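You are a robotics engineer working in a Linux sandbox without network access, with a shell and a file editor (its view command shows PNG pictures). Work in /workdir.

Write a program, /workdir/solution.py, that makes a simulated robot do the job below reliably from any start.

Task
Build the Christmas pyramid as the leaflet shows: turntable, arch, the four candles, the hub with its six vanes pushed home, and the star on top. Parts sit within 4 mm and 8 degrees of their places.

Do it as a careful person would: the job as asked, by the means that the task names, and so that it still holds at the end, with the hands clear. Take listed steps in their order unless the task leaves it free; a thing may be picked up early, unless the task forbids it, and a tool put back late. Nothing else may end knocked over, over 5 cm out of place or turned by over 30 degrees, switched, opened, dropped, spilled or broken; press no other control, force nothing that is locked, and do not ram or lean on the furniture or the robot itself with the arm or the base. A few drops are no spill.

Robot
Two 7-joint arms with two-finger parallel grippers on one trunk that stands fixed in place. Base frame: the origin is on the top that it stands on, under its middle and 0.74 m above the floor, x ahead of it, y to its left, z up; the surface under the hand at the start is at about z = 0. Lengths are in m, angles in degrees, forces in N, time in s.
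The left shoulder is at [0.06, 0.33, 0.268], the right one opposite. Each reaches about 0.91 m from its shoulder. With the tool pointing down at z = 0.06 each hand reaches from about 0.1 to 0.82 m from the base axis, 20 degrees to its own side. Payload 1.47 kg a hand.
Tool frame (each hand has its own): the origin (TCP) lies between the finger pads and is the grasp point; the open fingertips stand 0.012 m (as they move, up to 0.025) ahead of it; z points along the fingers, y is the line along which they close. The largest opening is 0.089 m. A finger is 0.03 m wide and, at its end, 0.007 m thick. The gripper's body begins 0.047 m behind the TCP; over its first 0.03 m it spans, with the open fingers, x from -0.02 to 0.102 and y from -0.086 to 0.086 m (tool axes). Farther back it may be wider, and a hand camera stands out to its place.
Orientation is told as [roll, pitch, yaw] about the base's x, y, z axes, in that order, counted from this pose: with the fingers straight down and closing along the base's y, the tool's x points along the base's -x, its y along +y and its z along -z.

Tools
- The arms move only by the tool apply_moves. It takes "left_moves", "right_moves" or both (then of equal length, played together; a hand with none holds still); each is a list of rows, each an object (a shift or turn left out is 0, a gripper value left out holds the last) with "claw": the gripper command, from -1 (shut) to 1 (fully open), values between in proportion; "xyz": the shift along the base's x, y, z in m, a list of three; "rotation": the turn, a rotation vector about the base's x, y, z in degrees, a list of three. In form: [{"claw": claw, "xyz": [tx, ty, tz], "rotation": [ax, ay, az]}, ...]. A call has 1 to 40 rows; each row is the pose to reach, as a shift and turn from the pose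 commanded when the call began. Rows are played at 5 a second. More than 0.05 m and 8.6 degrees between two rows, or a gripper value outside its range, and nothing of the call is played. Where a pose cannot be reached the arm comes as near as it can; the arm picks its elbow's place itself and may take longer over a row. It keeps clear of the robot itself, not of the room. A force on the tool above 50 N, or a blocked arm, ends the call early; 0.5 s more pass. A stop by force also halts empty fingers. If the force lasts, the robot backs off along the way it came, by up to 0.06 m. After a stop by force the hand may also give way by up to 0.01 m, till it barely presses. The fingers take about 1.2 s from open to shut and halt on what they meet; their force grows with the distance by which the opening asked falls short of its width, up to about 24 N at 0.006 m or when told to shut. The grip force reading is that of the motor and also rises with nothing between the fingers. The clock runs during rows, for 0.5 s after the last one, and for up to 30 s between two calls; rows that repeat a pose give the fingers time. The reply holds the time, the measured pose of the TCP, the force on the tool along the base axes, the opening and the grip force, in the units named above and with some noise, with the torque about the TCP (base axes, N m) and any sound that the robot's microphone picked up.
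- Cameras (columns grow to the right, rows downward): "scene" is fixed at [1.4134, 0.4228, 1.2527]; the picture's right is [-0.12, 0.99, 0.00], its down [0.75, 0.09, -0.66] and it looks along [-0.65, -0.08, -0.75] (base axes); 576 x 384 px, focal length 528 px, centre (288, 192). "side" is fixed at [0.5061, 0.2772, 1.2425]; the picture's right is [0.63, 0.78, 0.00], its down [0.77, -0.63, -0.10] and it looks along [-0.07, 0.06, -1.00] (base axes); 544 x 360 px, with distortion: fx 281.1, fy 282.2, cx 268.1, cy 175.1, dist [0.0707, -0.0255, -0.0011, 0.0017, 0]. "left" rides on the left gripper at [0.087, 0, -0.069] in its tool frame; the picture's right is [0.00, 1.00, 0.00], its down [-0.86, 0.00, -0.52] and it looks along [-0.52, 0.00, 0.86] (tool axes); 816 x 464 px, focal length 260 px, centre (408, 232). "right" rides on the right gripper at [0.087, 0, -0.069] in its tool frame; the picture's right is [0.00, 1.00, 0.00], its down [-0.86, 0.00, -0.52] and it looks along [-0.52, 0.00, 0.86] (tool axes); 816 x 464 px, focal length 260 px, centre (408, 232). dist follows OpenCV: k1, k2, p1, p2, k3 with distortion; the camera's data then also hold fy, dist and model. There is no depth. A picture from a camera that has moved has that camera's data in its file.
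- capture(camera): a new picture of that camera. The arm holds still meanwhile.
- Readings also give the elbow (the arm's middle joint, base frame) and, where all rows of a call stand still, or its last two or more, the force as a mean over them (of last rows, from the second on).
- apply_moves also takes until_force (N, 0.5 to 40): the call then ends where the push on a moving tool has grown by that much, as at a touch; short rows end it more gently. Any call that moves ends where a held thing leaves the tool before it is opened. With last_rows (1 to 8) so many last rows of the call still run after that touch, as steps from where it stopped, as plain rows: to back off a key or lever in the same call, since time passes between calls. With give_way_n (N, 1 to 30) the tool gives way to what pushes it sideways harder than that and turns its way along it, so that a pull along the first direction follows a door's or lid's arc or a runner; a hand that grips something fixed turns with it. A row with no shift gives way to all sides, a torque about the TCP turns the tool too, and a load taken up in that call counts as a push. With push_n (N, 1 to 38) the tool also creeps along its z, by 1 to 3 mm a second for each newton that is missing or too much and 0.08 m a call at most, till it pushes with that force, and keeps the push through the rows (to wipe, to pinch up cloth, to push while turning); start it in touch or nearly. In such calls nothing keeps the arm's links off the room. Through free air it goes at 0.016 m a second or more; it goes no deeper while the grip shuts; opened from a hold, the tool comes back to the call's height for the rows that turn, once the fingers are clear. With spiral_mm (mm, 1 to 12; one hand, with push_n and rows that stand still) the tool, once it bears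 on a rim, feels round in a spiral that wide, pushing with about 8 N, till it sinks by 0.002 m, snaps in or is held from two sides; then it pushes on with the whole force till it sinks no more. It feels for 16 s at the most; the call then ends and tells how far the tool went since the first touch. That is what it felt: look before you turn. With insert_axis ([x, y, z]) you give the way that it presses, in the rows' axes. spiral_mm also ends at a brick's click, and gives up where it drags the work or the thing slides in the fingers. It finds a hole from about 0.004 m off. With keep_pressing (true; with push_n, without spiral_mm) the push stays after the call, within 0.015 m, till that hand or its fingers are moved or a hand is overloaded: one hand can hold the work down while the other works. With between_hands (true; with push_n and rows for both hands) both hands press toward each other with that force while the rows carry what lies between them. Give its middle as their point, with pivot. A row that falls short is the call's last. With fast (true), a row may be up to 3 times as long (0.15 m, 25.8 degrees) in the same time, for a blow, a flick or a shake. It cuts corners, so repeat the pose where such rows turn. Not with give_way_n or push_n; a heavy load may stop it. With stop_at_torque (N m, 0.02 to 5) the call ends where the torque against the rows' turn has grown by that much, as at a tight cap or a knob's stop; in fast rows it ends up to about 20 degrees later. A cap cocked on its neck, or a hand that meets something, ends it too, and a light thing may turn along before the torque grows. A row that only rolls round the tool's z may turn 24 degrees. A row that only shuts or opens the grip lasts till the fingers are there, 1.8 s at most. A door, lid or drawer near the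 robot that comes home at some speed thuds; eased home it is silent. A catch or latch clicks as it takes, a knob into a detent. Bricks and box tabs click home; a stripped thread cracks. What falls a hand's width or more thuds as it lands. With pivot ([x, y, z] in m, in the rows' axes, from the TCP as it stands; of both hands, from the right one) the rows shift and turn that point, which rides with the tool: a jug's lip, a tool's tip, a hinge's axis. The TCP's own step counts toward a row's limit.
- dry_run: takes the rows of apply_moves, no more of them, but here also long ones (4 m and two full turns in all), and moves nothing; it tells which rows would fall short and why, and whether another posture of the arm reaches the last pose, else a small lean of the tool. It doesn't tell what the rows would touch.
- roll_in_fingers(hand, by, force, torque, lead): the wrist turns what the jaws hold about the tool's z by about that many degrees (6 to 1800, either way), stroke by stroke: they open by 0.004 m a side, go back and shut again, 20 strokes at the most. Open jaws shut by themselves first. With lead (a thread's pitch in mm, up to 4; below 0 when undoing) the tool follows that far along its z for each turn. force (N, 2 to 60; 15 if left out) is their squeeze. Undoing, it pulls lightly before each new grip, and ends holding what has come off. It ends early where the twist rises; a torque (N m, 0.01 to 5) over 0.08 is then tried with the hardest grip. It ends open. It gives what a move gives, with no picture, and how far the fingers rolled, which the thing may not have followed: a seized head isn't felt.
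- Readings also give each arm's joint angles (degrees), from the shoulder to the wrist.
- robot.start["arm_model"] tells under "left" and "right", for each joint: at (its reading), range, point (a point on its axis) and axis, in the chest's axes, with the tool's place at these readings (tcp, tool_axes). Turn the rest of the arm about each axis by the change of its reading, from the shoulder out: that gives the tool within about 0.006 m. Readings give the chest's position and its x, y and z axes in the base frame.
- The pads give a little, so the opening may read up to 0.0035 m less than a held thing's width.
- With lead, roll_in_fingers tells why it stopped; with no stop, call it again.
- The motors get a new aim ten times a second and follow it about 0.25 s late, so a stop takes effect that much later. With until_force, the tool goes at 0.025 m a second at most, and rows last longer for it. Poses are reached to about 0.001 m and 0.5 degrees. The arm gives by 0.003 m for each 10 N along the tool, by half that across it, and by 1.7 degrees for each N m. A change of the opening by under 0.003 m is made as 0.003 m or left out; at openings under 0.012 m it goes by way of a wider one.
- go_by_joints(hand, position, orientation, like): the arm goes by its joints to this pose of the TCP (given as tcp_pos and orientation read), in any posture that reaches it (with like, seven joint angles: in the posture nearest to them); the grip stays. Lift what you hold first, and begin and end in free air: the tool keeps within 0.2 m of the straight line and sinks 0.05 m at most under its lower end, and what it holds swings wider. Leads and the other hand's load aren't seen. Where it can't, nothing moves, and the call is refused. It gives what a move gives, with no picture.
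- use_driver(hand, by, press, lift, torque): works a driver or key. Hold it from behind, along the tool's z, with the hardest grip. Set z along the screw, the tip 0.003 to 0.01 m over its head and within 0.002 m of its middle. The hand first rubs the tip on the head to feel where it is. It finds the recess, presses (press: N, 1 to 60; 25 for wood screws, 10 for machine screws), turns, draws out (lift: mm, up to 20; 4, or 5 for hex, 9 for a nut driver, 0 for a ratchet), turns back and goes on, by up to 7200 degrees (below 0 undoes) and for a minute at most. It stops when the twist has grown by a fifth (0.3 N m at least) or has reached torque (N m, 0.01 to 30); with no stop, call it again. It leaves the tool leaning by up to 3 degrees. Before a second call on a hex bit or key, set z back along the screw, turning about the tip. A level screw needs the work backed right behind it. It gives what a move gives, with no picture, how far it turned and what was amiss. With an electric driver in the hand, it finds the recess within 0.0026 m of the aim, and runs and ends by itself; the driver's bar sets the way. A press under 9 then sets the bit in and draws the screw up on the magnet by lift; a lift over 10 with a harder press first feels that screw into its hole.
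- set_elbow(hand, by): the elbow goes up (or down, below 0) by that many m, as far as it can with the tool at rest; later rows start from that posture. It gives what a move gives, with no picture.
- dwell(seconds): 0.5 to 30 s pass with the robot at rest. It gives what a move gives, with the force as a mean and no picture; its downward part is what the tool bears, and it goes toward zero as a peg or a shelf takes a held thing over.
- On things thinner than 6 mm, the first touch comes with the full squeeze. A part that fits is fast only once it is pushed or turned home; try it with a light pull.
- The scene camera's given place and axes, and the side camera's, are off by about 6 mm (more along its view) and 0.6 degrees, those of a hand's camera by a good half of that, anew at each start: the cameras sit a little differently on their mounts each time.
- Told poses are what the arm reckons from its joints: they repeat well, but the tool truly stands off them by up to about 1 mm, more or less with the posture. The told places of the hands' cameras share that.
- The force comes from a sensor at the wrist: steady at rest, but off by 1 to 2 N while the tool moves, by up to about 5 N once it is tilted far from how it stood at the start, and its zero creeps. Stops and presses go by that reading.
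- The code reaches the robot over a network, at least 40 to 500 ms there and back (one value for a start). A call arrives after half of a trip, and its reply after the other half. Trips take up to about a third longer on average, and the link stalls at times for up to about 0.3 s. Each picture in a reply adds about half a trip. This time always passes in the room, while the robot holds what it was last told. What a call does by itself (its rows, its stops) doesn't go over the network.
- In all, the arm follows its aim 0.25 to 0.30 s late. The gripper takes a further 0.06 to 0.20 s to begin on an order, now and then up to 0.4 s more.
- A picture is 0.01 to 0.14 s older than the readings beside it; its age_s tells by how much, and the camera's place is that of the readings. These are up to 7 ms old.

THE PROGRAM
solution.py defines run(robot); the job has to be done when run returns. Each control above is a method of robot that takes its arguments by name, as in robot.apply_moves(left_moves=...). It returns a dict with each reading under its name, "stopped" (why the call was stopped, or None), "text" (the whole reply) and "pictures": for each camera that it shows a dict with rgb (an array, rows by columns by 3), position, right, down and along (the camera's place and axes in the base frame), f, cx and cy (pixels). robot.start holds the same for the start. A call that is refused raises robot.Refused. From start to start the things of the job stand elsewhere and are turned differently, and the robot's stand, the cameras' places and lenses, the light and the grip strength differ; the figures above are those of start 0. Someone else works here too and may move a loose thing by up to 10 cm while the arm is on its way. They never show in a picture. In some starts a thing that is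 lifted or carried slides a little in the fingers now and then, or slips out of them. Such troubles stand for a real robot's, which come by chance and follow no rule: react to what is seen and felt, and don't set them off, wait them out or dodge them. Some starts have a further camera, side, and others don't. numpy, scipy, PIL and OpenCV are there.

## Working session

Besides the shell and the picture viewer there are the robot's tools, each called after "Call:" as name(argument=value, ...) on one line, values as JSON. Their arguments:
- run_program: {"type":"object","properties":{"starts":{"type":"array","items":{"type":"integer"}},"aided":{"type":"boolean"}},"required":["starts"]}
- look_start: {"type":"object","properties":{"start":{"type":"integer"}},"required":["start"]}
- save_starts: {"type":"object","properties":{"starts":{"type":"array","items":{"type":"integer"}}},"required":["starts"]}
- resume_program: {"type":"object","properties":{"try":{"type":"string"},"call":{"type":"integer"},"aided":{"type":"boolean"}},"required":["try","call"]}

Start 0 reads:
time_s: 0.0
left_tcp_pos: [0.4431, 0.4634, 0.2426]
left_orientation: [0.1, -0.1, 0.1]
left_force: [0.0, 0.0, 0.0]
left_wrist_torque: [0.0, 0.0, 0.0]
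left_width: 0.0887
left_gripper_force: 0.0
left_joint angles: [-46.6, -14.2, 25.4, 128.0, 6.6, 65.0, 155.3]
left_elbow: [0.0591, 0.2959, 0.5641]
right_tcp_pos: [0.3897, 0.0405, 0.2914]
right_orientation: [0.0, 0.0, 0.0]
right_force: [0.0, 0.0, 0.0]
right_wrist_torque: [0.0, 0.0, 0.0]
right_width: 0.0887
right_gripper_force: 0.1
right_joint angles: [42.6, 3.3, 6.0, 102.6, -0.4, 74.1, -131.4]
right_elbow: [0.1072, -0.2791, 0.558]
chest position: [0.0, -0.0, 0.2681]
chest axes: [[1.0, 0.0, 0.0], [0.0, 1.0, 0.0], [0.0, 0.0, 1.0]]
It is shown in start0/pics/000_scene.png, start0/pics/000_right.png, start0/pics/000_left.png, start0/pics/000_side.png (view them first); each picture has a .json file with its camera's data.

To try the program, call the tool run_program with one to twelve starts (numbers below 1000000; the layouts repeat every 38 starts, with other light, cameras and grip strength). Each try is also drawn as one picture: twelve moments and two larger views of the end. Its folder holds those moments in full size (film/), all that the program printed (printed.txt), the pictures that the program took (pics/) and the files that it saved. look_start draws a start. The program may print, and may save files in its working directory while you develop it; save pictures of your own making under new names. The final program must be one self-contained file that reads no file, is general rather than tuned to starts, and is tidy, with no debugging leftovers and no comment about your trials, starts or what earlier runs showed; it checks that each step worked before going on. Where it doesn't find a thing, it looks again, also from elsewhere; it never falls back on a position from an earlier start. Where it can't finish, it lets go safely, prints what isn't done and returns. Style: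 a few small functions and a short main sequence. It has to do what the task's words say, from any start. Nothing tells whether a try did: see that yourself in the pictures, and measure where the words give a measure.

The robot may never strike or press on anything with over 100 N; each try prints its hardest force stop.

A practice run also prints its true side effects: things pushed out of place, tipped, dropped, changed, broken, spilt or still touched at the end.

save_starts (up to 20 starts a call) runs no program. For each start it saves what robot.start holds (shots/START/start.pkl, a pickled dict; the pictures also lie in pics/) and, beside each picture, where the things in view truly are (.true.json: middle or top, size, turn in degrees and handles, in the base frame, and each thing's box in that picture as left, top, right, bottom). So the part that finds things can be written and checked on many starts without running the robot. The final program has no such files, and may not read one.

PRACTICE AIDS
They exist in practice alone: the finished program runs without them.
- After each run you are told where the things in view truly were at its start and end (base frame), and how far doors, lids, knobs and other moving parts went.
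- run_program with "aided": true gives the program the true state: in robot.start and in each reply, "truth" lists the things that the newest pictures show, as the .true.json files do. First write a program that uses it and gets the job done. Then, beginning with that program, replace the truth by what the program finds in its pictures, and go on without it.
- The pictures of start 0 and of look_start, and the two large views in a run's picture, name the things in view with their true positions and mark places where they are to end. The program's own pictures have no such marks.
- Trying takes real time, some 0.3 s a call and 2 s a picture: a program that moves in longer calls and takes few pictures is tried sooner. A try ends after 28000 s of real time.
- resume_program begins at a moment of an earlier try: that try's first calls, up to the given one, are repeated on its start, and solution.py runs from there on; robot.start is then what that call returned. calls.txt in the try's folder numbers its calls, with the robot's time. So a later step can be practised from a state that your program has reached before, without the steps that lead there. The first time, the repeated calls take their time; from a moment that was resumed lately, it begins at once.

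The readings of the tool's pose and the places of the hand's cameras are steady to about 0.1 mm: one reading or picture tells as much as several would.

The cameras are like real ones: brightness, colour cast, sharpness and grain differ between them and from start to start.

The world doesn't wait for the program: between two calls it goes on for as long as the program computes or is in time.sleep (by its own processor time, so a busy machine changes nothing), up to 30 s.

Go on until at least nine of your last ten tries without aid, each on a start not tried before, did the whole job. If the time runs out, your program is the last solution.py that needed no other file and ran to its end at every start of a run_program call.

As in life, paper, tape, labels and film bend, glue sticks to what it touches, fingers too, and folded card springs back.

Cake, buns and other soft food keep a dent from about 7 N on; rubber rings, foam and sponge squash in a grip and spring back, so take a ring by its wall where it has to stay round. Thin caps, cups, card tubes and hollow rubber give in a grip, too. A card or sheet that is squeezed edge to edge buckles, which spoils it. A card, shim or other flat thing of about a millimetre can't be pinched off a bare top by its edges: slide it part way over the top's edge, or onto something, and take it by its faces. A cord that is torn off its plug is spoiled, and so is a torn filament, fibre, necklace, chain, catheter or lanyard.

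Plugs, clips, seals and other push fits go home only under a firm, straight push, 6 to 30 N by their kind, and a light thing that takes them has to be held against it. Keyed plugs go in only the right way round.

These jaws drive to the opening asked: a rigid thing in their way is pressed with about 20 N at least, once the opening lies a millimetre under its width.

```bash
cd /workdir; ls -laR . | head -50; for f in start0/pics/*.json; do echo $f; cat $f; echo; done; nproc; free -g; python3 -c "import numpy, scipy, cv2, PIL, sys; print(sys.version, numpy.__version__, scipy.__version__, cv2.__version__, PIL.__version__)"
```

```text
.:
total 16
drwxr-xr-x  4 agent agent 4096 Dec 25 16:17 .
drwxr-xr-x 22 root  root  4096 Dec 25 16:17 ..
drwxr-xr-x  2 agent agent 4096 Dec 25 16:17 pics
drwxr-xr-x  3 agent agent 4096 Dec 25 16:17 start0

./pics:
total 8
drwxr-xr-x 2 agent agent 4096 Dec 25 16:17 .
drwxr-xr-x 4 agent agent 4096 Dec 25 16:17 ..

./start0:
total 12
drwxr-xr-x 3 agent agent 4096 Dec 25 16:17 .
drwxr-xr-x 4 agent agent 4096 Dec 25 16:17 ..
drwxr-xr-x 2 agent agent 4096 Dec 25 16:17 pics

./start0/pics:
total 1808
drwxr-xr-x 2 agent agent   4096 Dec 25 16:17 .
drwxr-xr-x 3 agent agent   4096 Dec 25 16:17 ..
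-rw-r--r-- 1 agent agent    193 Jan  1  1970 000_left.json
-rw-r--r-- 1 agent agent 556503 Jan  1  1970 000_left.png
-rw-r--r-- 1 agent agent    196 Jan  1  1970 000_right.json
-rw-r--r-- 1 agent agent 617642 Jan  1  1970 000_right.png
-rw-r--r-- 1 agent agent    196 Jan  1  1970 000_scene.json
-rw-r--r-- 1 agent agent 396508 Jan  1  1970 000_scene.png
-rw-r--r-- 1 agent agent    276 Jan  1  1970 000_side.json
-rw-r--r-- 1 agent agent 250967 Jan  1  1970 000_side.png
start0/pics/000_left.json
{"position": [0.3561, 0.4636, 0.3126], "right": [-0.001, 1.0, 0.0006], "down": [0.8563, 0.0006, 0.5164], "along": [0.5164, 0.001, -0.8563], "f": 259.7, "cx": 408.0, "cy": 232.0, "age_s": 0.046}
start0/pics/000_right.json
{"position": [0.3034, 0.0402, 0.3611], "right": [0.0013, 1.0, -0.0005], "down": [0.8572, -0.0008, 0.5151], "along": [0.5151, -0.001, -0.8572], "f": 259.7, "cx": 408.0, "cy": 232.0, "age_s": 0.054}
start0/pics/000_scene.json
{"position": [1.4134, 0.4228, 1.2527], "right": [-0.1209, 0.9927, 0.0], "down": [0.747, 0.091, -0.6586], "along": [-0.6538, -0.0796, -0.7525], "f": 527.5, "cx": 288.0, "cy": 192.0, "age_s": 0.097}
start0/pics/000_side.json
{"position": [0.5061, 0.2772, 1.2425], "right": [0.6298, 0.7768, 0.0], "down": [0.7732, -0.6269, -0.0962], "along": [-0.0747, 0.0606, -0.9954], "f": 281.1, "cx": 268.1, "cy": 175.1, "fy": 282.2, "dist": [0.0707, -0.0255, -0.0011, 0.0017, 0], "model": "radial", "age_s": 0.089}
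2
               total        used        free      shared  buff/cache   available
Mem:               3           0           3           0           0           3
Swap:              0           0           0
3.13.15 (main, Aug  5 2026, 12:25:43) [GCC 15.3.0] 2.3.5 1.16.1 4.12.0 12.3.0
```

View /workdir/start0/pics/000_scene.png

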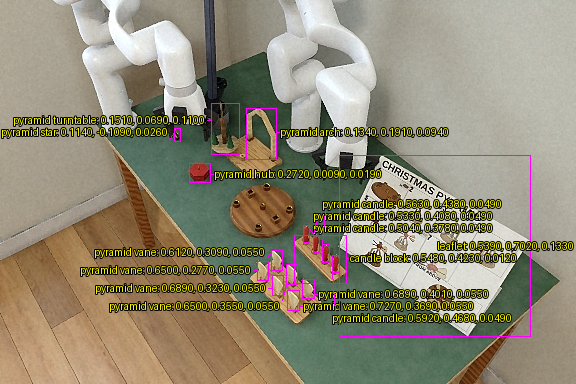

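View /workdir/start0/pics/000_right.png

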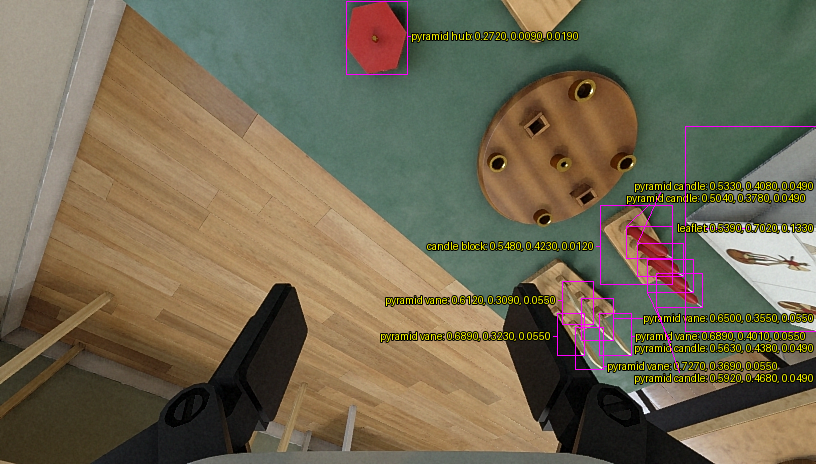

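View /workdir/start0/pics/000_left.png

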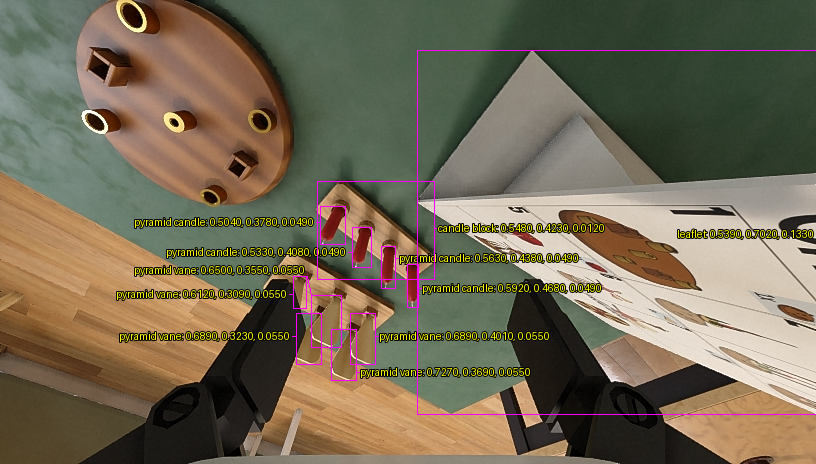

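View /workdir/start0/pics/000_side.png

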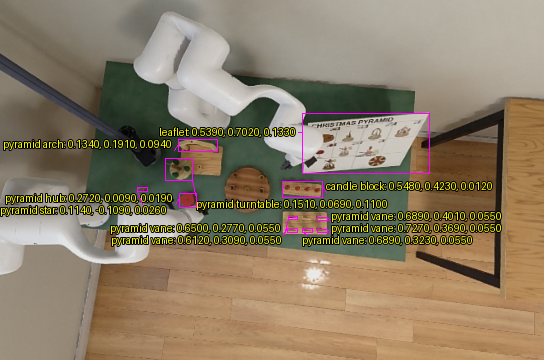

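Call:
save_starts(starts=[0,1,2,3,4,5,6,7,8,9,10,11,12,13,14,15,16,17,18,19])

```text
shots/0: start.pkl, pics/000_scene.true.json, pics/000_right.true.json, pics/000_left.true.json, pics/000_side.true.json
shots/1: start.pkl, pics/000_scene.true.json, pics/000_right.true.json, pics/000_left.true.json, pics/000_side.true.json
shots/2: start.pkl, pics/000_scene.true.json, pics/000_right.true.json, pics/000_left.true.json, pics/000_side.true.json
shots/3: start.pkl, pics/000_scene.true.json, pics/000_right.true.json, pics/000_left.true.json, pics/000_side.true.json
shots/4: start.pkl, pics/000_scene.true.json, pics/000_right.true.json, pics/000_left.true.json, pics/000_side.true.json
shots/5: start.pkl, pics/000_scene.true.json, pics/000_right.true.json, pics/000_left.true.json, pics/000_side.true.json
shots/6: start.pkl, pics/000_scene.true.json, pics/000_right.true.json, pics/000_left.true.json, pics/000_side.true.json
shots/7: start.pkl, pics/000_scene.true.json, pics/000_right.true.json, pics/000_left.true.json, pics/000_side.true.json
shots/8: start.pkl, pics/000_scene.true.json, pics/000_right.true.json, pics/000_left.true.json, pics/000_side.true.json
shots/9: start.pkl, pics/000_scene.true.json, pics/000_right.true.json, pics/000_left.true.json, pics/000_side.true.json
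shots/10: start.pkl, pics/000_scene.true.json, pics/000_right.true.json, pics/000_left.true.json, pics/000_side.true.json
shots/11: start.pkl, pics/000_scene.true.json, pics/000_right.true.json, pics/000_left.true.json, pics/000_side.true.json
shots/12: start.pkl, pics/000_scene.true.json, pics/000_right.true.json, pics/000_left.true.json, pics/000_side.true.json
shots/13: start.pkl, pics/000_scene.true.json, pics/000_right.true.json, pics/000_left.true.json, pics/000_side.true.json
shots/14: start.pkl, pics/000_scene.true.json, pics/000_right.true.json, pics/000_left.true.json, pics/000_side.true.json
shots/15: start.pkl, pics/000_scene.true.json, pics/000_right.true.json, pics/000_left.true.json, pics/000_side.true.json
shots/16: start.pkl, pics/000_scene.true.json, pics/000_right.true.json, pics/000_left.true.json, pics/000_side.true.json
shots/17: start.pkl, pics/000_scene.true.json, pics/000_right.true.json, pics/000_left.true.json, pics/000_side.true.json
shots/18: start.pkl, pics/000_scene.true.json, pics/000_right.true.json, pics/000_left.true.json, pics/000_side.true.json
shots/19: start.pkl, pics/000_scene.true.json, pics/000_right.true.json, pics/000_left.true.json, pics/000_side.true.json
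```

Call:
save_starts(starts=[20,21,22,23,24,25,26,27,28,29,30,31,32,33,34,35,36,37])

```text
shots/20: start.pkl, pics/000_scene.true.json, pics/000_right.true.json, pics/000_left.true.json, pics/000_side.true.json
shots/21: start.pkl, pics/000_scene.true.json, pics/000_right.true.json, pics/000_left.true.json, pics/000_side.true.json
shots/22: start.pkl, pics/000_scene.true.json, pics/000_right.true.json, pics/000_left.true.json, pics/000_side.true.json
shots/23: start.pkl, pics/000_scene.true.json, pics/000_right.true.json, pics/000_left.true.json, pics/000_side.true.json
shots/24: start.pkl, pics/000_scene.true.json, pics/000_right.true.json, pics/000_left.true.json, pics/000_side.true.json
shots/25: start.pkl, pics/000_scene.true.json, pics/000_right.true.json, pics/000_left.true.json, pics/000_side.true.json
shots/26: start.pkl, pics/000_scene.true.json, pics/000_right.true.json, pics/000_left.true.json, pics/000_side.true.json
shots/27: start.pkl, pics/000_scene.true.json, pics/000_right.true.json, pics/000_left.true.json, pics/000_side.true.json
shots/28: start.pkl, pics/000_scene.true.json, pics/000_right.true.json, pics/000_left.true.json, pics/000_side.true.json
shots/29: start.pkl, pics/000_scene.true.json, pics/000_right.true.json, pics/000_left.true.json, pics/000_side.true.json
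shots/30: start.pkl, pics/000_scene.true.json, pics/000_right.true.json, pics/000_left.true.json, pics/000_side.true.json
shots/31: start.pkl, pics/000_scene.true.json, pics/000_right.true.json, pics/000_left.true.json, pics/000_side.true.json
shots/32: start.pkl, pics/000_scene.true.json, pics/000_right.true.json, pics/000_left.true.json, pics/000_side.true.json
shots/33: start.pkl, pics/000_scene.true.json, pics/000_right.true.json, pics/000_left.true.json, pics/000_side.true.json
shots/34: start.pkl, pics/000_scene.true.json, pics/000_right.true.json, pics/000_left.true.json, pics/000_side.true.json
shots/35: start.pkl, pics/000_scene.true.json, pics/000_right.true.json, pics/000_left.true.json, pics/000_side.true.json
shots/36: start.pkl, pics/000_scene.true.json, pics/000_right.true.json, pics/000_left.true.json, pics/000_side.true.json
shots/37: start.pkl, pics/000_scene.true.json, pics/000_right.true.json, pics/000_left.true.json, pics/000_side.true.json
```

```bash
cd /workdir; ls -R shots/0; cat shots/0/pics/000_scene.true.json; echo; python3 -c "
import pickle
d=pickle.load(open('shots/0/start.pkl','rb'))
for k,v in d.items():
    if k=='pictures':
        for c,p in v.items(): print(c,{a:(b if a!='rgb' else b.shape) for a,b in p.items()})
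    else: print(k,':',v)
"
```

```text
shots/0:
pics
start.pkl

shots/0/pics:
000_left.json
000_left.png
000_left.true.json
000_right.json
000_right.png
000_right.true.json
000_scene.json
000_scene.png
000_scene.true.json
000_side.json
000_side.png
000_side.true.json
{"time_s": 0.0, "things": [{"name": "pyramid turntable", "centre": [0.151, 0.069, 0.11], "size": [0.092, 0.092, 0.196], "yaw": -40.0, "tilt": 0, "foot_top_z": [0.012, 0.208], "box": [211, 103, 239, 154]}, {"name": "pyramid arch", "centre": [0.134, 0.191, 0.094], "size": [0.14, 0.014, 0.164], "yaw": 48.0, "tilt": 0, "foot_top_z": [0.012, 0.176], "box": [246, 108, 276, 159]}, {"name": "pyramid hub", "centre": [0.272, 0.009, 0.019], "size": [0.056, 0.065, 0.038], "yaw": 10.0, "tilt": 0, "foot_top_z": [0.0, 0.039], "box": [189, 163, 210, 182]}, {"name": "pyramid star", "centre": [0.114, -0.109, 0.026], "size": [0.04, 0.016, 0.051], "yaw": 44.0, "tilt": 0, "foot_top_z": [0.0, 0.051], "box": [174, 128, 180, 141]}, {"name": "pyramid vane", "centre": [0.65, 0.277, 0.055], "size": [0.086, 0.042, 0.003], "yaw": -40.0, "tilt": 93, "foot_top_z": [0.012, 0.098], "box": [257, 261, 268, 280]}, {"name": "pyramid vane", "centre": [0.689, 0.323, 0.055], "size": [0.086, 0.042, 0.003], "yaw": -40.0, "tilt": 93, "foot_top_z": [0.012, 0.098], "box": [272, 275, 283, 295]}, {"name": "pyramid vane", "centre": [0.727, 0.369, 0.055], "size": [0.086, 0.042, 0.003], "yaw": -40.0, "tilt": 93, "foot_top_z": [0.012, 0.098], "box": [287, 290, 299, 310]}, {"name": "pyramid vane", "centre": [0.612, 0.309, 0.055], "size": [0.086, 0.042, 0.003], "yaw": -40.0, "tilt": 93, "foot_top_z": [0.012, 0.098], "box": [271, 250, 282, 270]}, {"name": "pyramid vane", "centre": [0.65, 0.355, 0.055], "size": [0.086, 0.042, 0.003], "yaw": -40.0, "tilt": 93, "foot_top_z":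 [0.012, 0.098], "box": [286, 264, 297, 284]}, {"name": "pyramid vane", "centre": [0.689, 0.401, 0.055], "size": [0.086, 0.042, 0.003], "yaw": -40.0, "tilt": 93, "foot_top_z": [0.012, 0.098], "box": [302, 279, 314, 298]}, {"name": "pyramid candle", "centre": [0.504, 0.378, 0.049], "size": [0.014, 0.014, 0.074], "yaw": 45.0, "tilt": 0, "foot_top_z": [0.012, 0.086], "box": [303, 225, 309, 242]}, {"name": "pyramid candle", "centre": [0.533, 0.408, 0.049], "size": [0.014, 0.014, 0.074], "yaw": 45.0, "tilt": 0, "foot_top_z": [0.012, 0.086], "box": [313, 235, 319, 252]}, {"name": "pyramid candle", "centre": [0.563, 0.438, 0.049], "size": [0.014, 0.014, 0.074], "yaw": 45.0, "tilt": 0, "foot_top_z": [0.012, 0.086], "box": [322, 244, 329, 262]}, {"name": "pyramid candle", "centre": [0.592, 0.468, 0.049], "size": [0.014, 0.014, 0.074], "yaw": 45.0, "tilt": 0, "foot_top_z": [0.012, 0.086], "box": [332, 255, 339, 272]}, {"name": "candle block", "centre": [0.548, 0.423, 0.012], "size": [0.17, 0.055, 0.024], "yaw": 45.0, "tilt": 0, "foot_top_z": [0.0, 0.024], "box": [294, 235, 346, 283]}, {"name": "leaflet", "centre": [0.539, 0.702, 0.133], "size": [0.42, 0.193, 0.265], "yaw": 55.0, "tilt": 0, "foot_top_z": [0.0, 0.265], "box": [339, 155, 530, 336]}]}
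stopped : None
text : time_s: 0.0
left_tcp_pos: [0.4431, 0.4634, 0.2426]
left_orientation: [0.1, -0.1, 0.1]
left_force: [0.0, 0.0, 0.0]
left_wrist_torque: [0.0, 0.0, 0.0]
left_width: 0.0887
left_gripper_force: 0.0
left_joint angles: [-46.6, -14.2, 25.4, 128.0, 6.6, 65.0, 155.3]
left_elbow: [0.0591, 0.2959, 0.5641]
right_tcp_pos: [0.3897, 0.0405, 0.2914]
right_orientation: [0.0, 0.0, 0.0]
right_force: [0.0, 0.0, 0.0]
right_wrist_torque: [0.0, 0.0, 0.0]
right_width: 0.0887
right_gripper_force: 0.1
right_joint angles: [42.6, 3.3, 6.0, 102.6, -0.4, 74.1, -131.4]
right_elbow: [0.1072, -0.2791, 0.558]
chest position: [0.0, -0.0, 0.2681]
chest axes: [[1.0, 0.0, 0.0], [0.0, 1.0, 0.0], [0.0, 0.0, 1.0]]
time_s : 0.0
left_tcp_pos : [0.4431, 0.4634, 0.2426]
left_orientation : [0.1, -0.1, 0.1]
left_force : [0.0, 0.0, 0.0]
left_wrist_torque : [0.0, 0.0, 0.0]
left_width : 0.0887
left_gripper_force : 0.0
left_joint angles : [-46.6, -14.2, 25.4, 128.0, 6.6, 65.0, 155.3]
left_elbow : [0.0591, 0.2959, 0.5641]
right_tcp_pos : [0.3897, 0.0405, 0.2914]
right_orientation : [0.0, 0.0, 0.0]
right_force : [0.0, 0.0, 0.0]
right_wrist_torque : [0.0, 0.0, 0.0]
right_width : 0.0887
right_gripper_force : 0.1
right_joint angles : [42.6, 3.3, 6.0, 102.6, -0.4, 74.1, -131.4]
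right_elbow : [0.1072, -0.2791, 0.558]
chest position : [0.0, -0.0, 0.2681]
chest axes : [[1.0, 0.0, 0.0], [0.0, 1.0, 0.0], [0.0, 0.0, 1.0]]
scene {'position': array([1.4134, 0.4228, 1.2527]), 'right': array([-0.1209,  0.9927,  0.    ]), 'down': array([ 0.747 ,  0.091 , -0.6586]), 'along': array([-0.6538, -0.0796, -0.7525]), 'f': 527.5, 'cx': 288.0, 'cy': 192.0, 'age_s': 0.097, 'rgb': (384, 576, 3)}
right {'position': array([0.3034, 0.0402, 0.3611]), 'right': array([ 1.3e-03,  1.0e+00, -5.0e-04]), 'down': array([ 8.572e-01, -8.000e-04,  5.151e-01]), 'along': array([ 0.5151, -0.001 , -0.8572]), 'f': 259.7, 'cx': 408.0, 'cy': 232.0, 'age_s': 0.054, 'rgb': (464, 816, 3)}
left {'position': array([0.3561, 0.4636, 0.3126]), 'right': array([-1.e-03,  1.e+00,  6.e-04]), 'down': array([8.563e-01, 6.000e-04, 5.164e-01]), 'along': array([ 0.5164,  0.001 , -0.8563]), 'f': 259.7, 'cx': 408.0, 'cy': 232.0, 'age_s': 0.046, 'rgb': (464, 816, 3)}
side {'position': array([0.5061, 0.2772, 1.2425]), 'right': array([0.6298, 0.7768, 0.    ]), 'down': array([ 0.7732, -0.6269, -0.0962]), 'along': array([-0.0747,  0.0606, -0.9954]), 'f': 281.1, 'cx': 268.1, 'cy': 175.1, 'fy': 282.2, 'dist': array([ 0.0707, -0.0255, -0.0011,  0.0017,  0.    ]), 'model': 'radial', 'age_s': 0.089, 'rgb': (360, 544, 3)}
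arm_model : {'left': {'at': [-46.64, -14.2, 25.38, 127.96, 6.61, 64.97, 155.32], 'range': [[-175.0, 175.0], [-116.0, 118.0], [-175.0, 175.0], [-3.0, 181.0], [-175.0, 175.0], [-95.0, 178.0], [-175.0, 175.0]], 'point': [[0.06, 0.33, 0.0], [0.06, 0.33, 0.0], [0.0107, 0.2778, 0.2841], [0.0586, 0.2957, 0.2957], [0.3738, 0.4312, 0.2211], [0.3738, 0.4312, 0.2211], [0.443, 0.4632, 0.1242]], 'axis': [[0.0, 0.0, -1.0], [-0.727, 0.6866, 0.0], [0.1684, 0.1783, -0.9695], [-0.3716, 0.9224, 0.1051], [-0.8234, -0.3798, 0.4216], [-0.4185, 0.9082, 0.0007], [-0.0011, -0.0013, 1.0]], 'slides': [False, False, False, False, False, False, False], 'tcp': [0.4431, 0.4634, -0.0256], 'tool_axes': [[-1.0, -0.0011, -0.0011], [-0.0011, 1.0, 0.0013], [0.0011, 0.0013, -1.0]]}, 'right': {'at': [42.56, 3.33, 5.95, 102.61, -0.35, 74.1, -131.36], 'range': [[-175.0, 175.0], [-116.0, 118.0], [-175.0, 175.0], [-3.0, 181.0], [-175.0, 175.0], [-95.0, 178.0], [-175.0, 175.0]], 'point': [[0.06, -0.33, 0.0], [0.06, -0.33, 0.0], [0.0725, -0.3185, 0.2925], [0.1073, -0.2792, 0.2895], [0.3395, -0.0165, 0.2701], [0.3395, -0.0165, 0.2701], [0.3897, 0.0405, 0.1731]], 'axis': [[0.0, 0.0, 1.0], [-0.6764, 0.7365, 0.0], [0.0428, 0.0393, 0.9983], [-0.749, 0.6625, 0.006], [0.6359, 0.7214, -0.2743], [-0.7501, 0.6613, 0.0001], [-0.0003, -0.0002, -1.0]], 'slides': [False, False, False, False, False, False, False], 'tcp': [0.3897, 0.0405, 0.0233], 'tool_axes': [[-1.0, 0.0007, 0.0003], [0.0007, 1.0, -0.0002], [-0.0003, -0.0002, -1.0]]}}
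```

```bash
cd /workdir; mkdir -p tmp; cat > tmp/mont.py <<'E'
import pickle, numpy as np, cv2, json
from PIL import Image
for cam in ['scene']:
  for g in range(0,38,9):
    ims=[]
    for s in range(g,g+9):
        if s<38:
            d=pickle.load(open(f'shots/{s}/start.pkl','rb'))
            im=d['pictures'][cam]['rgb'].copy()
            cv2.putText(im,str(s),(5,20),0,0.7,(255,0,0),2)
        else: im=np.zeros_like(ims[0])
        ims.append(im)
    M=np.vstack([np.hstack(ims[i*3:i*3+3]) for i in range(3)])
    Image.fromarray(M).save(f'tmp/m_{cam}_{g}.png')
for s in range(38):
    d=pickle.load(open(f'shots/{s}/start.pkl','rb'))
    th={}
    for c in d['pictures']:
        for t in json.load(open(f'shots/{s}/pics/000_{c}.true.json'))['things']:
            th[(t['name'],tuple(t['centre']))]=t
    print(s,list(d['pictures']),'L',d['left_tcp_pos'],'R',d['right_tcp_pos'], d['pictures']['scene']['position'], d['pictures']['scene']['rgb'].shape,d['pictures']['left']['f'])
    from collections import defaultdict
    by=defaultdict(list)
    for (n,c),t in th.items(): by[n].append(t)
    print('   ', ' | '.join(f"{n.replace('pyramid ','')}x{len(v)} {np.round(np.mean([t['centre'] for t in v],0),3).tolist()} {v[0]['yaw']:.0f}" for n,v in by.items()))
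E
python3 tmp/mont.py
```

```text
0 ['scene', 'right', 'left', 'side'] L [0.4431, 0.4634, 0.2426] R [0.3897, 0.0405, 0.2914] [1.4134 0.4228 1.2527] (384, 576, 3) 259.7
    turntablex1 [0.151, 0.069, 0.11] -40 | archx1 [0.134, 0.191, 0.094] 48 | hubx1 [0.272, 0.009, 0.019] 10 | starx1 [0.114, -0.109, 0.026] 44 | vanex6 [0.669, 0.339, 0.055] -40 | candlex4 [0.548, 0.423, 0.049] 45 | candle blockx1 [0.548, 0.423, 0.012] 45 | leafletx1 [0.539, 0.702, 0.133] 55
1 ['scene', 'right', 'left', 'side'] L [0.4524, 0.4432, 0.3259] R [0.4623, 0.0222, 0.3247] [1.3148 0.5648 0.7202] (384, 576, 3) 259.7
    turntablex1 [0.188, -0.007, 0.098] 140 | archx1 [0.131, 0.113, 0.094] 76 | hubx1 [0.371, -0.02, 0.019] 35 | starx1 [0.282, -0.102, 0.026] -148 | vanex6 [0.68, 0.353, 0.055] -20 | candlex4 [0.574, 0.442, 0.049] 42 | candle blockx1 [0.575, 0.442, 0.012] 42 | leafletx1 [0.556, 0.669, 0.133] 46
2 ['scene', 'right', 'left', 'side'] L [0.3846, 0.4639, 0.3502] R [0.462, 0.0246, 0.2839] [1.1743 0.3154 0.9978] (384, 576, 3) 259.7
    turntablex1 [0.554, 0.129, 0.098] -54 | archx1 [0.141, 0.098, 0.094] 53 | hubx1 [0.412, 0.026, 0.019] 29 | starx1 [0.236, -0.185, 0.026] 44 | vanex6 [0.676, 0.369, 0.055] -19 | candlex4 [0.54, 0.442, 0.049] 45 | basex1 [0.4, 0.237, 0.019] 45 | candle blockx1 [0.54, 0.442, 0.012] 45
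3 ['scene', 'right', 'left', 'side'] L [0.4177, 0.4859, 0.2705] R [0.5106, 0.0006, 0.3245] [1.5406 0.1945 1.4254] (384, 576, 3) 259.7
    turntablex1 [0.196, 0.11, 0.11] 130 | archx1 [0.13, 0.174, 0.094] 61 | hubx1 [0.262, 0.019, 0.019] 56 | starx1 [0.346, -0.002, 0.026] -101 | vanex6 [0.679, 0.316, 0.055] -32 | candlex4 [0.549, 0.385, 0.049] 60 | leafletx1 [0.37, 0.644, 0.133] 26 | candle blockx1 [0.549, 0.385, 0.012] 60
4 ['scene', 'right', 'left', 'side'] L [0.3902, 0.5082, 0.2909] R [0.4619, 0.0288, 0.2964] [1.4916 0.3761 0.9905] (384, 576, 3) 259.7
    turntablex1 [0.175, -0.018, 0.11] 119 | archx1 [0.155, 0.082, 0.094] 40 | hubx1 [0.423, 0.05, 0.019] 45 | starx1 [0.25, -0.145, 0.026] -10 | vanex6 [0.692, 0.402, 0.055] -57 | candlex4 [0.512, 0.478, 0.049] 47 | leafletx1 [0.359, 0.643, 0.133] 34 | candle blockx1 [0.512, 0.478, 0.012] 47
5 ['scene', 'right', 'left', 'side'] L [0.3646, 0.3467, 0.3281] R [0.4622, 0.0259, 0.3413] [1.1313 0.339  0.9713] (384, 576, 3) 259.7
    turntablex1 [0.216, -0.133, 0.098] 81 | archx1 [0.082, 0.164, 0.094] 65 | hubx1 [0.381, -0.014, 0.019] 63 | starx1 [0.285, 0.033, 0.026] 132 | vanex6 [0.612, 0.33, 0.055] -40 | candlex4 [0.528, 0.41, 0.049] 52 | basex1 [0.4, 0.237, 0.019] 45 | candle blockx1 [0.528, 0.41, 0.012] 52
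6 ['scene', 'right', 'left', 'side'] L [0.3671, 0.3569, 0.3311] R [0.3888, 0.0441, 0.3073] [1.6103 0.1552 1.0362] (384, 576, 3) 259.7
    turntablex1 [0.197, -0.017, 0.11] -39 | archx1 [0.134, 0.094, 0.094] 66 | hubx1 [0.382, 0.027, 0.019] 12 | starx1 [0.49, 0.062, 0.026] -135 | vanex6 [0.628, 0.332, 0.055] -64 | candlex4 [0.56, 0.448, 0.049] 44 | basex1 [0.4, 0.237, 0.019] 45 | parts boardx1 [0.175, 0.075, 0.015] 66
7 ['scene', 'right', 'left', 'side'] L [0.4511, 0.4877, 0.3283] R [0.4598, 0.0529, 0.2579] [1.1532 0.4198 0.9622] (384, 576, 3) 259.7
    turntablex1 [0.149, -0.025, 0.098] 176 | archx1 [0.104, 0.104, 0.094] 77 | hubx1 [0.324, -0.009, 0.019] 52 | starx1 [0.447, 0.016, 0.026] -165 | vanex6 [0.695, 0.324, 0.055] -31 | candlex4 [0.571, 0.43, 0.049] 21 | leafletx1 [0.461, 0.683, 0.133] 49 | basex1 [0.4, 0.237, 0.019] 45
8 ['scene', 'right', 'left', 'side'] L [0.4032, 0.498, 0.2823] R [0.4596, 0.0548, 0.2677] [1.4008 0.4698 1.103 ] (384, 576, 3) 259.7
    turntablex1 [0.169, -0.054, 0.098] 71 | archx1 [0.164, 0.148, 0.094] 41 | hubx1 [0.324, 0.006, 0.019] 23 | starx1 [0.392, 0.064, 0.026] 124 | vanex6 [0.636, 0.385, 0.055] -50 | candlex4 [0.48, 0.48, 0.049] 46 | leafletx1 [0.402, 0.662, 0.133] 45 | candle blockx1 [0.48, 0.48, 0.012] 46
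9 ['scene', 'right', 'left', 'side'] L [0.3437, 0.5005, 0.3506] R [0.4623, 0.0141, 0.2765] [1.1212 0.3174 0.9088] (384, 576, 3) 259.7
    turntablex1 [0.221, 0.11, 0.11] -11 | archx1 [0.121, 0.09, 0.094] 85 | hubx1 [0.323, -0.025, 0.019] 29 | starx1 [0.429, 0.065, 0.026] 39 | vanex6 [0.634, 0.354, 0.055] -30 | candlex4 [0.576, 0.474, 0.049] 39 | basex1 [0.4, 0.237, 0.019] 45 | leafletx1 [0.51, 0.672, 0.133] 37
10 ['scene', 'right', 'left', 'side'] L [0.3341, 0.5019, 0.3502] R [0.4548, 0.0839, 0.2436] [ 0.6232 -0.9203  0.8257] (384, 576, 3) 259.7
    turntablex1 [0.153, 0.219, 0.098] 59 | archx1 [0.183, 0.118, 0.094] 44 | hubx1 [0.322, -0.014, 0.019] 64 | starx1 [0.254, -0.111, 0.026] 172 | vanex6 [0.681, 0.39, 0.055] -65 | candlex4 [0.528, 0.426, 0.049] 53 | basex1 [0.4, 0.237, 0.019] 45 | leafletx1 [0.467, 0.656, 0.133] 55
11 ['scene', 'right', 'left', 'side'] L [0.4087, 0.5121, 0.2994] R [0.5717, -0.0205, 0.2432] [1.0451 0.021  0.9245] (384, 576, 3) 259.7
    turntablex1 [0.524, 0.122, 0.098] -134 | archx1 [0.107, 0.109, 0.094] 61 | hubx1 [0.299, 0.024, 0.019] 58 | starx1 [0.27, -0.11, 0.026] 102 | vanex6 [0.707, 0.369, 0.055] -28 | candlex4 [0.548, 0.468, 0.049] 72 | leafletx1 [0.335, 0.6, 0.133] 31 | candle blockx1 [0.548, 0.468, 0.012] 72
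12 ['scene', 'right', 'left', 'side'] L [0.4343, 0.4964, 0.2691] R [0.3904, 0.0311, 0.3125] [1.0936 0.7565 0.7175] (384, 576, 3) 259.7
    turntablex1 [0.251, 0.068, 0.11] -108 | archx1 [0.153, 0.086, 0.094] 54 | hubx1 [0.464, 0.053, 0.019] 28 | starx1 [0.126, 0.158, 0.026] 136 | vanex6 [0.665, 0.318, 0.055] -19 | candlex4 [0.578, 0.466, 0.049] 58 | leafletx1 [0.369, 0.653, 0.133] 61 | candle blockx1 [0.578, 0.466, 0.012] 58
13 ['scene', 'right', 'left', 'side'] L [0.3591, 0.3675, 0.3504] R [0.3886, 0.0508, 0.2964] [0.9356 0.4223 0.9805] (384, 576, 3) 259.7
    turntablex1 [0.233, -0.139, 0.098] 42 | archx1 [0.16, 0.091, 0.094] 58 | hubx1 [0.381, -0.022, 0.019] 55 | starx1 [0.502, 0.13, 0.026] -119 | vanex6 [0.62, 0.345, 0.055] -37 | candlex4 [0.567, 0.491, 0.049] 24 | basex1 [0.4, 0.237, 0.019] 45 | parts boardx1 [0.198, 0.067, 0.015] 58
14 ['scene', 'right', 'left', 'side'] L [0.3749, 0.5024, 0.2773] R [0.3862, 0.0668, 0.3185] [1.2545 0.3243 0.8174] (384, 576, 3) 259.7
    turntablex1 [0.096, 0.178, 0.098] -114 | archx1 [0.152, 0.122, 0.094] 73 | hubx1 [0.327, -0.006, 0.019] 25 | starx1 [0.606, 0.18, 0.026] -159 | vanex6 [0.714, 0.348, 0.055] -55 | candlex4 [0.578, 0.414, 0.049] 37 | leafletx1 [0.53, 0.709, 0.133] 31 | candle blockx1 [0.578, 0.414, 0.012] 37
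15 ['scene', 'right', 'left', 'side'] L [0.4515, 0.4715, 0.3174] R [0.3905, 0.0285, 0.3251] [ 0.4898 -0.5217  0.8427] (384, 576, 3) 259.7
    turntablex1 [0.101, 0.138, 0.098] 69 | archx1 [0.174, 0.103, 0.094] 53 | hubx1 [0.348, -0.05, 0.019] 40 | starx1 [0.263, -0.115, 0.026] -145 | vanex6 [0.677, 0.372, 0.055] -20 | candlex4 [0.547, 0.453, 0.049] 57 | leafletx1 [0.478, 0.677, 0.133] 54 | candle blockx1 [0.547, 0.453, 0.012] 57
16 ['scene', 'right', 'left', 'side'] L [0.3951, 0.5043, 0.3334] R [0.4618, 0.0276, 0.3341] [1.1366 0.5112 0.8305] (384, 576, 3) 259.7
    turntablex1 [0.14, -0.016, 0.098] 143 | archx1 [0.12, 0.128, 0.094] 31 | hubx1 [0.292, 0.004, 0.019] 44 | starx1 [0.486, 0.063, 0.026] 38 | vanex6 [0.608, 0.302, 0.055] -30 | candlex4 [0.479, 0.426, 0.049] 72 | leafletx1 [0.308, 0.651, 0.133] 55 | candle blockx1 [0.479, 0.426, 0.012] 72
17 ['scene', 'right', 'left', 'side'] L [0.3991, 0.5313, 0.35] R [0.4596, 0.0539, 0.2538] [1.3013 0.4072 1.3001] (384, 576, 3) 259.7
    turntablex1 [0.206, -0.132, 0.098] -64 | archx1 [0.153, 0.147, 0.094] 30 | hubx1 [0.377, 0.047, 0.019] 42 | starx1 [0.499, 0.135, 0.026] -134 | vanex6 [0.68, 0.358, 0.055] -20 | candlex4 [0.55, 0.456, 0.049] 31 | basex1 [0.4, 0.237, 0.019] 45 | leafletx1 [0.558, 0.699, 0.133] 46
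18 ['scene', 'right', 'left', 'side'] L [0.4143, 0.4891, 0.2841] R [0.4557, 0.0838, 0.2677] [1.221  0.2858 0.7383] (384, 576, 3) 259.7
    turntablex1 [0.156, 0.214, 0.098] 137 | archx1 [0.171, 0.069, 0.094] 32 | hubx1 [0.429, 0.014, 0.019] 44 | starx1 [0.344, -0.05, 0.026] -12 | vanex6 [0.628, 0.356, 0.055] -51 | candlex4 [0.556, 0.472, 0.049] 49 | leafletx1 [0.422, 0.621, 0.133] 34 | basex1 [0.4, 0.237, 0.019] 45
19 ['scene', 'right', 'left', 'side'] L [0.4029, 0.456, 0.303] R [0.4621, 0.0253, 0.3087] [1.1295 0.4215 0.8384] (384, 576, 3) 259.7
    turntablex1 [0.202, 0.104, 0.112] 39 | archx1 [0.152, 0.166, 0.094] 39 | hubx1 [0.383, -0.002, 0.019] 58 | starx1 [0.29, -0.114, 0.026] 83 | vanex6 [0.699, 0.384, 0.055] -31 | candlex4 [0.51, 0.422, 0.049] 68 | leafletx1 [0.357, 0.639, 0.133] 39 | candle blockx1 [0.51, 0.421, 0.012] 68
20 ['scene', 'right', 'left', 'side'] L [0.3509, 0.502, 0.3504] R [0.4583, 0.0657, 0.2409] [1.1812 0.5385 0.7915] (384, 576, 3) 259.7
    turntablex1 [0.129, 0.181, 0.098] 169 | archx1 [0.204, 0.089, 0.094] 44 | hubx1 [0.394, 0.004, 0.019] 27 | starx1 [0.106, -0.072, 0.026] -84 | vanex6 [0.703, 0.337, 0.055] -44 | candlex4 [0.554, 0.42, 0.049] 80 | basex1 [0.4, 0.237, 0.019] 45 | leafletx1 [0.411, 0.628, 0.133] 58
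21 ['scene', 'right', 'left', 'side'] L [0.3979, 0.5351, 0.3006] R [0.3872, 0.0567, 0.2947] [1.031  0.2674 0.9066] (384, 576, 3) 259.7
    turntablex1 [0.221, 0.109, 0.11] -142 | archx1 [0.155, 0.175, 0.094] 15 | hubx1 [0.332, 0.0, 0.019] 14 | starx1 [0.238, -0.073, 0.026] 117 | vanex6 [0.695, 0.36, 0.055] -31 | candlex4 [0.457, 0.473, 0.049] 70 | leafletx1 [0.283, 0.652, 0.133] 38 | candle blockx1 [0.457, 0.473, 0.012] 70
22 ['scene', 'right', 'left', 'side'] L [0.4225, 0.5092, 0.3116] R [0.3878, 0.0548, 0.3323] [1.2288 0.3886 0.8023] (384, 576, 3) 259.7
    turntablex1 [0.105, 0.16, 0.098] 28 | archx1 [0.156, 0.063, 0.094] 54 | hubx1 [0.416, 0.014, 0.019] 37 | starx1 [0.274, -0.169, 0.026] 101 | vanex6 [0.651, 0.388, 0.055] -54 | candlex4 [0.501, 0.426, 0.049] 35 | leafletx1 [0.426, 0.635, 0.133] 46 | candle blockx1 [0.501, 0.426, 0.012] 35
23 ['scene', 'right', 'left', 'side'] L [0.4173, 0.5025, 0.3186] R [0.4605, 0.0473, 0.3408] [0.9393 0.4095 0.8884] (384, 576, 3) 259.7
    turntablex1 [0.123, 0.189, 0.098] 58 | archx1 [0.141, 0.071, 0.094] 45 | hubx1 [0.392, -0.016, 0.019] 22 | starx1 [0.29, 0.005, 0.026] -144 | vanex6 [0.646, 0.268, 0.055] -54 | candlex4 [0.574, 0.424, 0.049] 44 | leafletx1 [0.367, 0.516, 0.133] 46 | candle blockx1 [0.574, 0.423, 0.012] 44
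24 ['scene', 'right', 'left', 'side'] L [0.4006, 0.4401, 0.3502] R [0.4865, 0.0614, 0.264] [1.1144 0.5267 0.8666] (384, 576, 3) 259.7
    turntablex1 [0.116, 0.175, 0.098] 52 | archx1 [0.235, 0.109, 0.094] 43 | hubx1 [0.363, -0.049, 0.019] 33 | starx1 [0.057, 0.07, 0.026] 91 | vanex6 [0.673, 0.34, 0.055] -43 | candlex4 [0.496, 0.431, 0.049] 67 | basex1 [0.4, 0.237, 0.019] 45 | parts boardx1 [0.266, 0.076, 0.015] 43
25 ['scene', 'right', 'left', 'side'] L [0.3989, 0.5014, 0.2666] R [0.5274, -0.0277, 0.3135] [1.0224 0.4373 0.9409] (384, 576, 3) 259.7
    turntablex1 [0.195, 0.044, 0.112] 54 | archx1 [0.13, 0.091, 0.094] 54 | hubx1 [0.303, -0.035, 0.019] 34 | starx1 [0.281, -0.12, 0.026] -118 | vanex6 [0.68, 0.303, 0.055] -49 | candlex4 [0.55, 0.414, 0.049] 15 | leafletx1 [0.382, 0.612, 0.133] 46 | candle blockx1 [0.55, 0.414, 0.012] 15
26 ['scene', 'right', 'left', 'side'] L [0.4319, 0.5079, 0.2754] R [0.3899, 0.0288, 0.3237] [ 0.4731 -0.5605  0.7739] (384, 576, 3) 259.7
    turntablex1 [0.13, 0.184, 0.098] -65 | archx1 [0.176, 0.078, 0.094] 41 | hubx1 [0.363, 0.011, 0.019] 39 | starx1 [0.306, -0.089, 0.026] -139 | vanex6 [0.67, 0.35, 0.055] -49 | candlex4 [0.489, 0.437, 0.049] 42 | leafletx1 [0.488, 0.701, 0.133] 52 | candle blockx1 [0.488, 0.437, 0.012] 42
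27 ['scene', 'right', 'left', 'side'] L [0.3882, 0.4784, 0.2784] R [0.4614, 0.0315, 0.3509] [1.1982 0.2605 0.7562] (384, 576, 3) 259.7
    turntablex1 [0.178, -0.074, 0.098] -75 | archx1 [0.139, 0.091, 0.094] 41 | hubx1 [0.376, -0.01, 0.019] 74 | starx1 [0.286, -0.107, 0.026] 120 | vanex6 [0.66, 0.311, 0.055] -43 | candlex4 [0.562, 0.416, 0.049] 35 | leafletx1 [0.386, 0.669, 0.133] 27 | candle blockx1 [0.562, 0.416, 0.012] 35
28 ['scene', 'right', 'left', 'side'] L [0.3644, 0.48, 0.3271] R [0.4607, 0.0429, 0.2667] [1.491  0.0884 0.9567] (384, 576, 3) 259.7
    turntablex1 [0.289, -0.118, 0.098] 140 | archx1 [0.133, 0.198, 0.094] 47 | hubx1 [0.259, 0.081, 0.019] 56 | starx1 [0.509, 0.137, 0.026] 55 | vanex6 [0.637, 0.33, 0.055] -67 | candlex4 [0.496, 0.482, 0.049] 35 | leafletx1 [0.357, 0.606, 0.133] 37 | basex1 [0.4, 0.237, 0.019] 45
29 ['scene', 'right', 'left', 'side'] L [0.3871, 0.4406, 0.2917] R [0.3868, 0.061, 0.3292] [1.2997 0.3822 0.7914] (384, 576, 3) 259.7
    turntablex1 [0.191, 0.102, 0.11] 105 | archx1 [0.103, 0.152, 0.094] 39 | hubx1 [0.372, 0.018, 0.019] 44 | starx1 [0.548, 0.192, 0.026] 100 | vanex6 [0.626, 0.369, 0.055] -39 | candlex4 [0.531, 0.429, 0.049] 44 | candle blockx1 [0.531, 0.429, 0.012] 44 | basex1 [0.4, 0.237, 0.019] 45
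30 ['scene', 'right', 'left', 'side'] L [0.3696, 0.4027, 0.35] R [0.3898, 0.0315, 0.2834] [1.1696 0.6092 0.8432] (384, 576, 3) 259.7
    turntablex1 [0.268, 0.103, 0.11] 32 | archx1 [0.152, 0.125, 0.094] 32 | hubx1 [0.372, 0.049, 0.019] 52 | starx1 [0.284, -0.058, 0.026] 45 | vanex6 [0.715, 0.329, 0.055] -37 | candlex4 [0.536, 0.479, 0.049] 58 | basex1 [0.4, 0.237, 0.019] 45 | parts boardx1 [0.176, 0.087, 0.015] 32
31 ['scene', 'right', 'left', 'side'] L [0.4158, 0.4977, 0.2496] R [0.4622, 0.0261, 0.35] [1.403  0.4631 1.0191] (384, 576, 3) 259.7
    turntablex1 [0.207, -0.007, 0.11] 53 | archx1 [0.188, 0.104, 0.094] 53 | hubx1 [0.437, 0.013, 0.019] 47 | starx1 [0.189, 0.322, 0.026] 60 | vanex6 [0.662, 0.28, 0.055] -52 | candlex4 [0.55, 0.496, 0.049] 63 | leafletx1 [0.369, 0.578, 0.133] 48 | candle blockx1 [0.55, 0.496, 0.012] 63
32 ['scene', 'right', 'left', 'side'] L [0.4524, 0.4746, 0.259] R [0.4624, 0.0153, 0.3451] [1.1458 0.3448 0.8936] (384, 576, 3) 259.7
    turntablex1 [0.155, 0.223, 0.098] 74 | archx1 [0.152, 0.077, 0.094] 45 | hubx1 [0.321, -0.033, 0.019] 37 | starx1 [0.267, -0.083, 0.026] 175 | vanex6 [0.695, 0.368, 0.055] -38 | candlex4 [0.577, 0.434, 0.049] 53 | leafletx1 [0.489, 0.655, 0.133] 32 | candle blockx1 [0.578, 0.434, 0.012] 53
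33 ['scene', 'right', 'left', 'side'] L [0.3463, 0.4498, 0.3504] R [0.4623, -0.0059, 0.3315] [1.1076 0.4445 0.8443] (384, 576, 3) 259.7
    turntablex1 [0.099, -0.07, 0.098] -52 | archx1 [0.146, 0.109, 0.094] 31 | hubx1 [0.448, 0.07, 0.019] 33 | starx1 [0.357, -0.045, 0.026] -150 | vanex6 [0.66, 0.364, 0.055] -26 | candlex4 [0.53, 0.489, 0.049] 39 | leafletx1 [0.336, 0.607, 0.133] 47 | candle blockx1 [0.53, 0.489, 0.012] 39
34 ['scene', 'right', 'left', 'side'] L [0.3656, 0.5263, 0.3116] R [0.4538, 0.0894, 0.2633] [1.2769 0.4737 0.8375] (384, 576, 3) 259.7
    turntablex1 [0.124, 0.188, 0.098] -148 | archx1 [0.151, 0.067, 0.094] 49 | hubx1 [0.387, -0.033, 0.019] 53 | starx1 [0.596, 0.151, 0.026] 34 | vanex6 [0.648, 0.353, 0.055] -68 | candlex4 [0.538, 0.432, 0.049] 40 | basex1 [0.4, 0.237, 0.019] 45 | leafletx1 [0.541, 0.69, 0.133] 53
35 ['scene', 'right', 'left', 'side'] L [0.4225, 0.4383, 0.3345] R [0.4539, 0.0902, 0.2721] [1.187  0.4406 0.8836] (384, 576, 3) 259.7
    turntablex1 [0.151, 0.031, 0.098] -53 | archx1 [0.136, 0.188, 0.094] 39 | hubx1 [0.307, 0.111, 0.019] 50 | starx1 [0.313, -0.041, 0.026] -112 | vanex6 [0.623, 0.326, 0.055] -27 | candlex4 [0.458, 0.522, 0.049] 16 | basex1 [0.4, 0.237, 0.019] 45 | candle blockx1 [0.458, 0.522, 0.012] 16
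36 ['scene', 'right', 'left', 'side'] L [0.4052, 0.4964, 0.2831] R [0.4623, 0.015, 0.3453] [1.2288 0.5783 0.7776] (384, 576, 3) 259.7
    turntablex1 [0.226, 0.075, 0.11] 9 | archx1 [0.175, 0.158, 0.094] 19 | hubx1 [0.304, -0.024, 0.019] 22 | starx1 [0.184, -0.107, 0.026] -142 | vanex6 [0.624, 0.334, 0.055] -70 | candlex4 [0.512, 0.5, 0.049] 46 | leafletx1 [0.428, 0.689, 0.133] 56 | candle blockx1 [0.512, 0.5, 0.012] 46
37 ['scene', 'right', 'left', 'side'] L [0.368, 0.5241, 0.35] R [0.4621, 0.0063, 0.2607] [1.3199 0.5107 0.7172] (384, 576, 3) 259.7
    turntablex1 [0.139, 0.111, 0.11] -79 | archx1 [0.091, 0.191, 0.094] 55 | hubx1 [0.371, -0.001, 0.019] 56 | starx1 [0.441, 0.057, 0.026] 92 | vanex6 [0.654, 0.358, 0.055] -20 | candlex4 [0.514, 0.434, 0.049] 50 | leafletx1 [0.459, 0.72, 0.133] 44 | basex1 [0.4, 0.237, 0.019] 45
```

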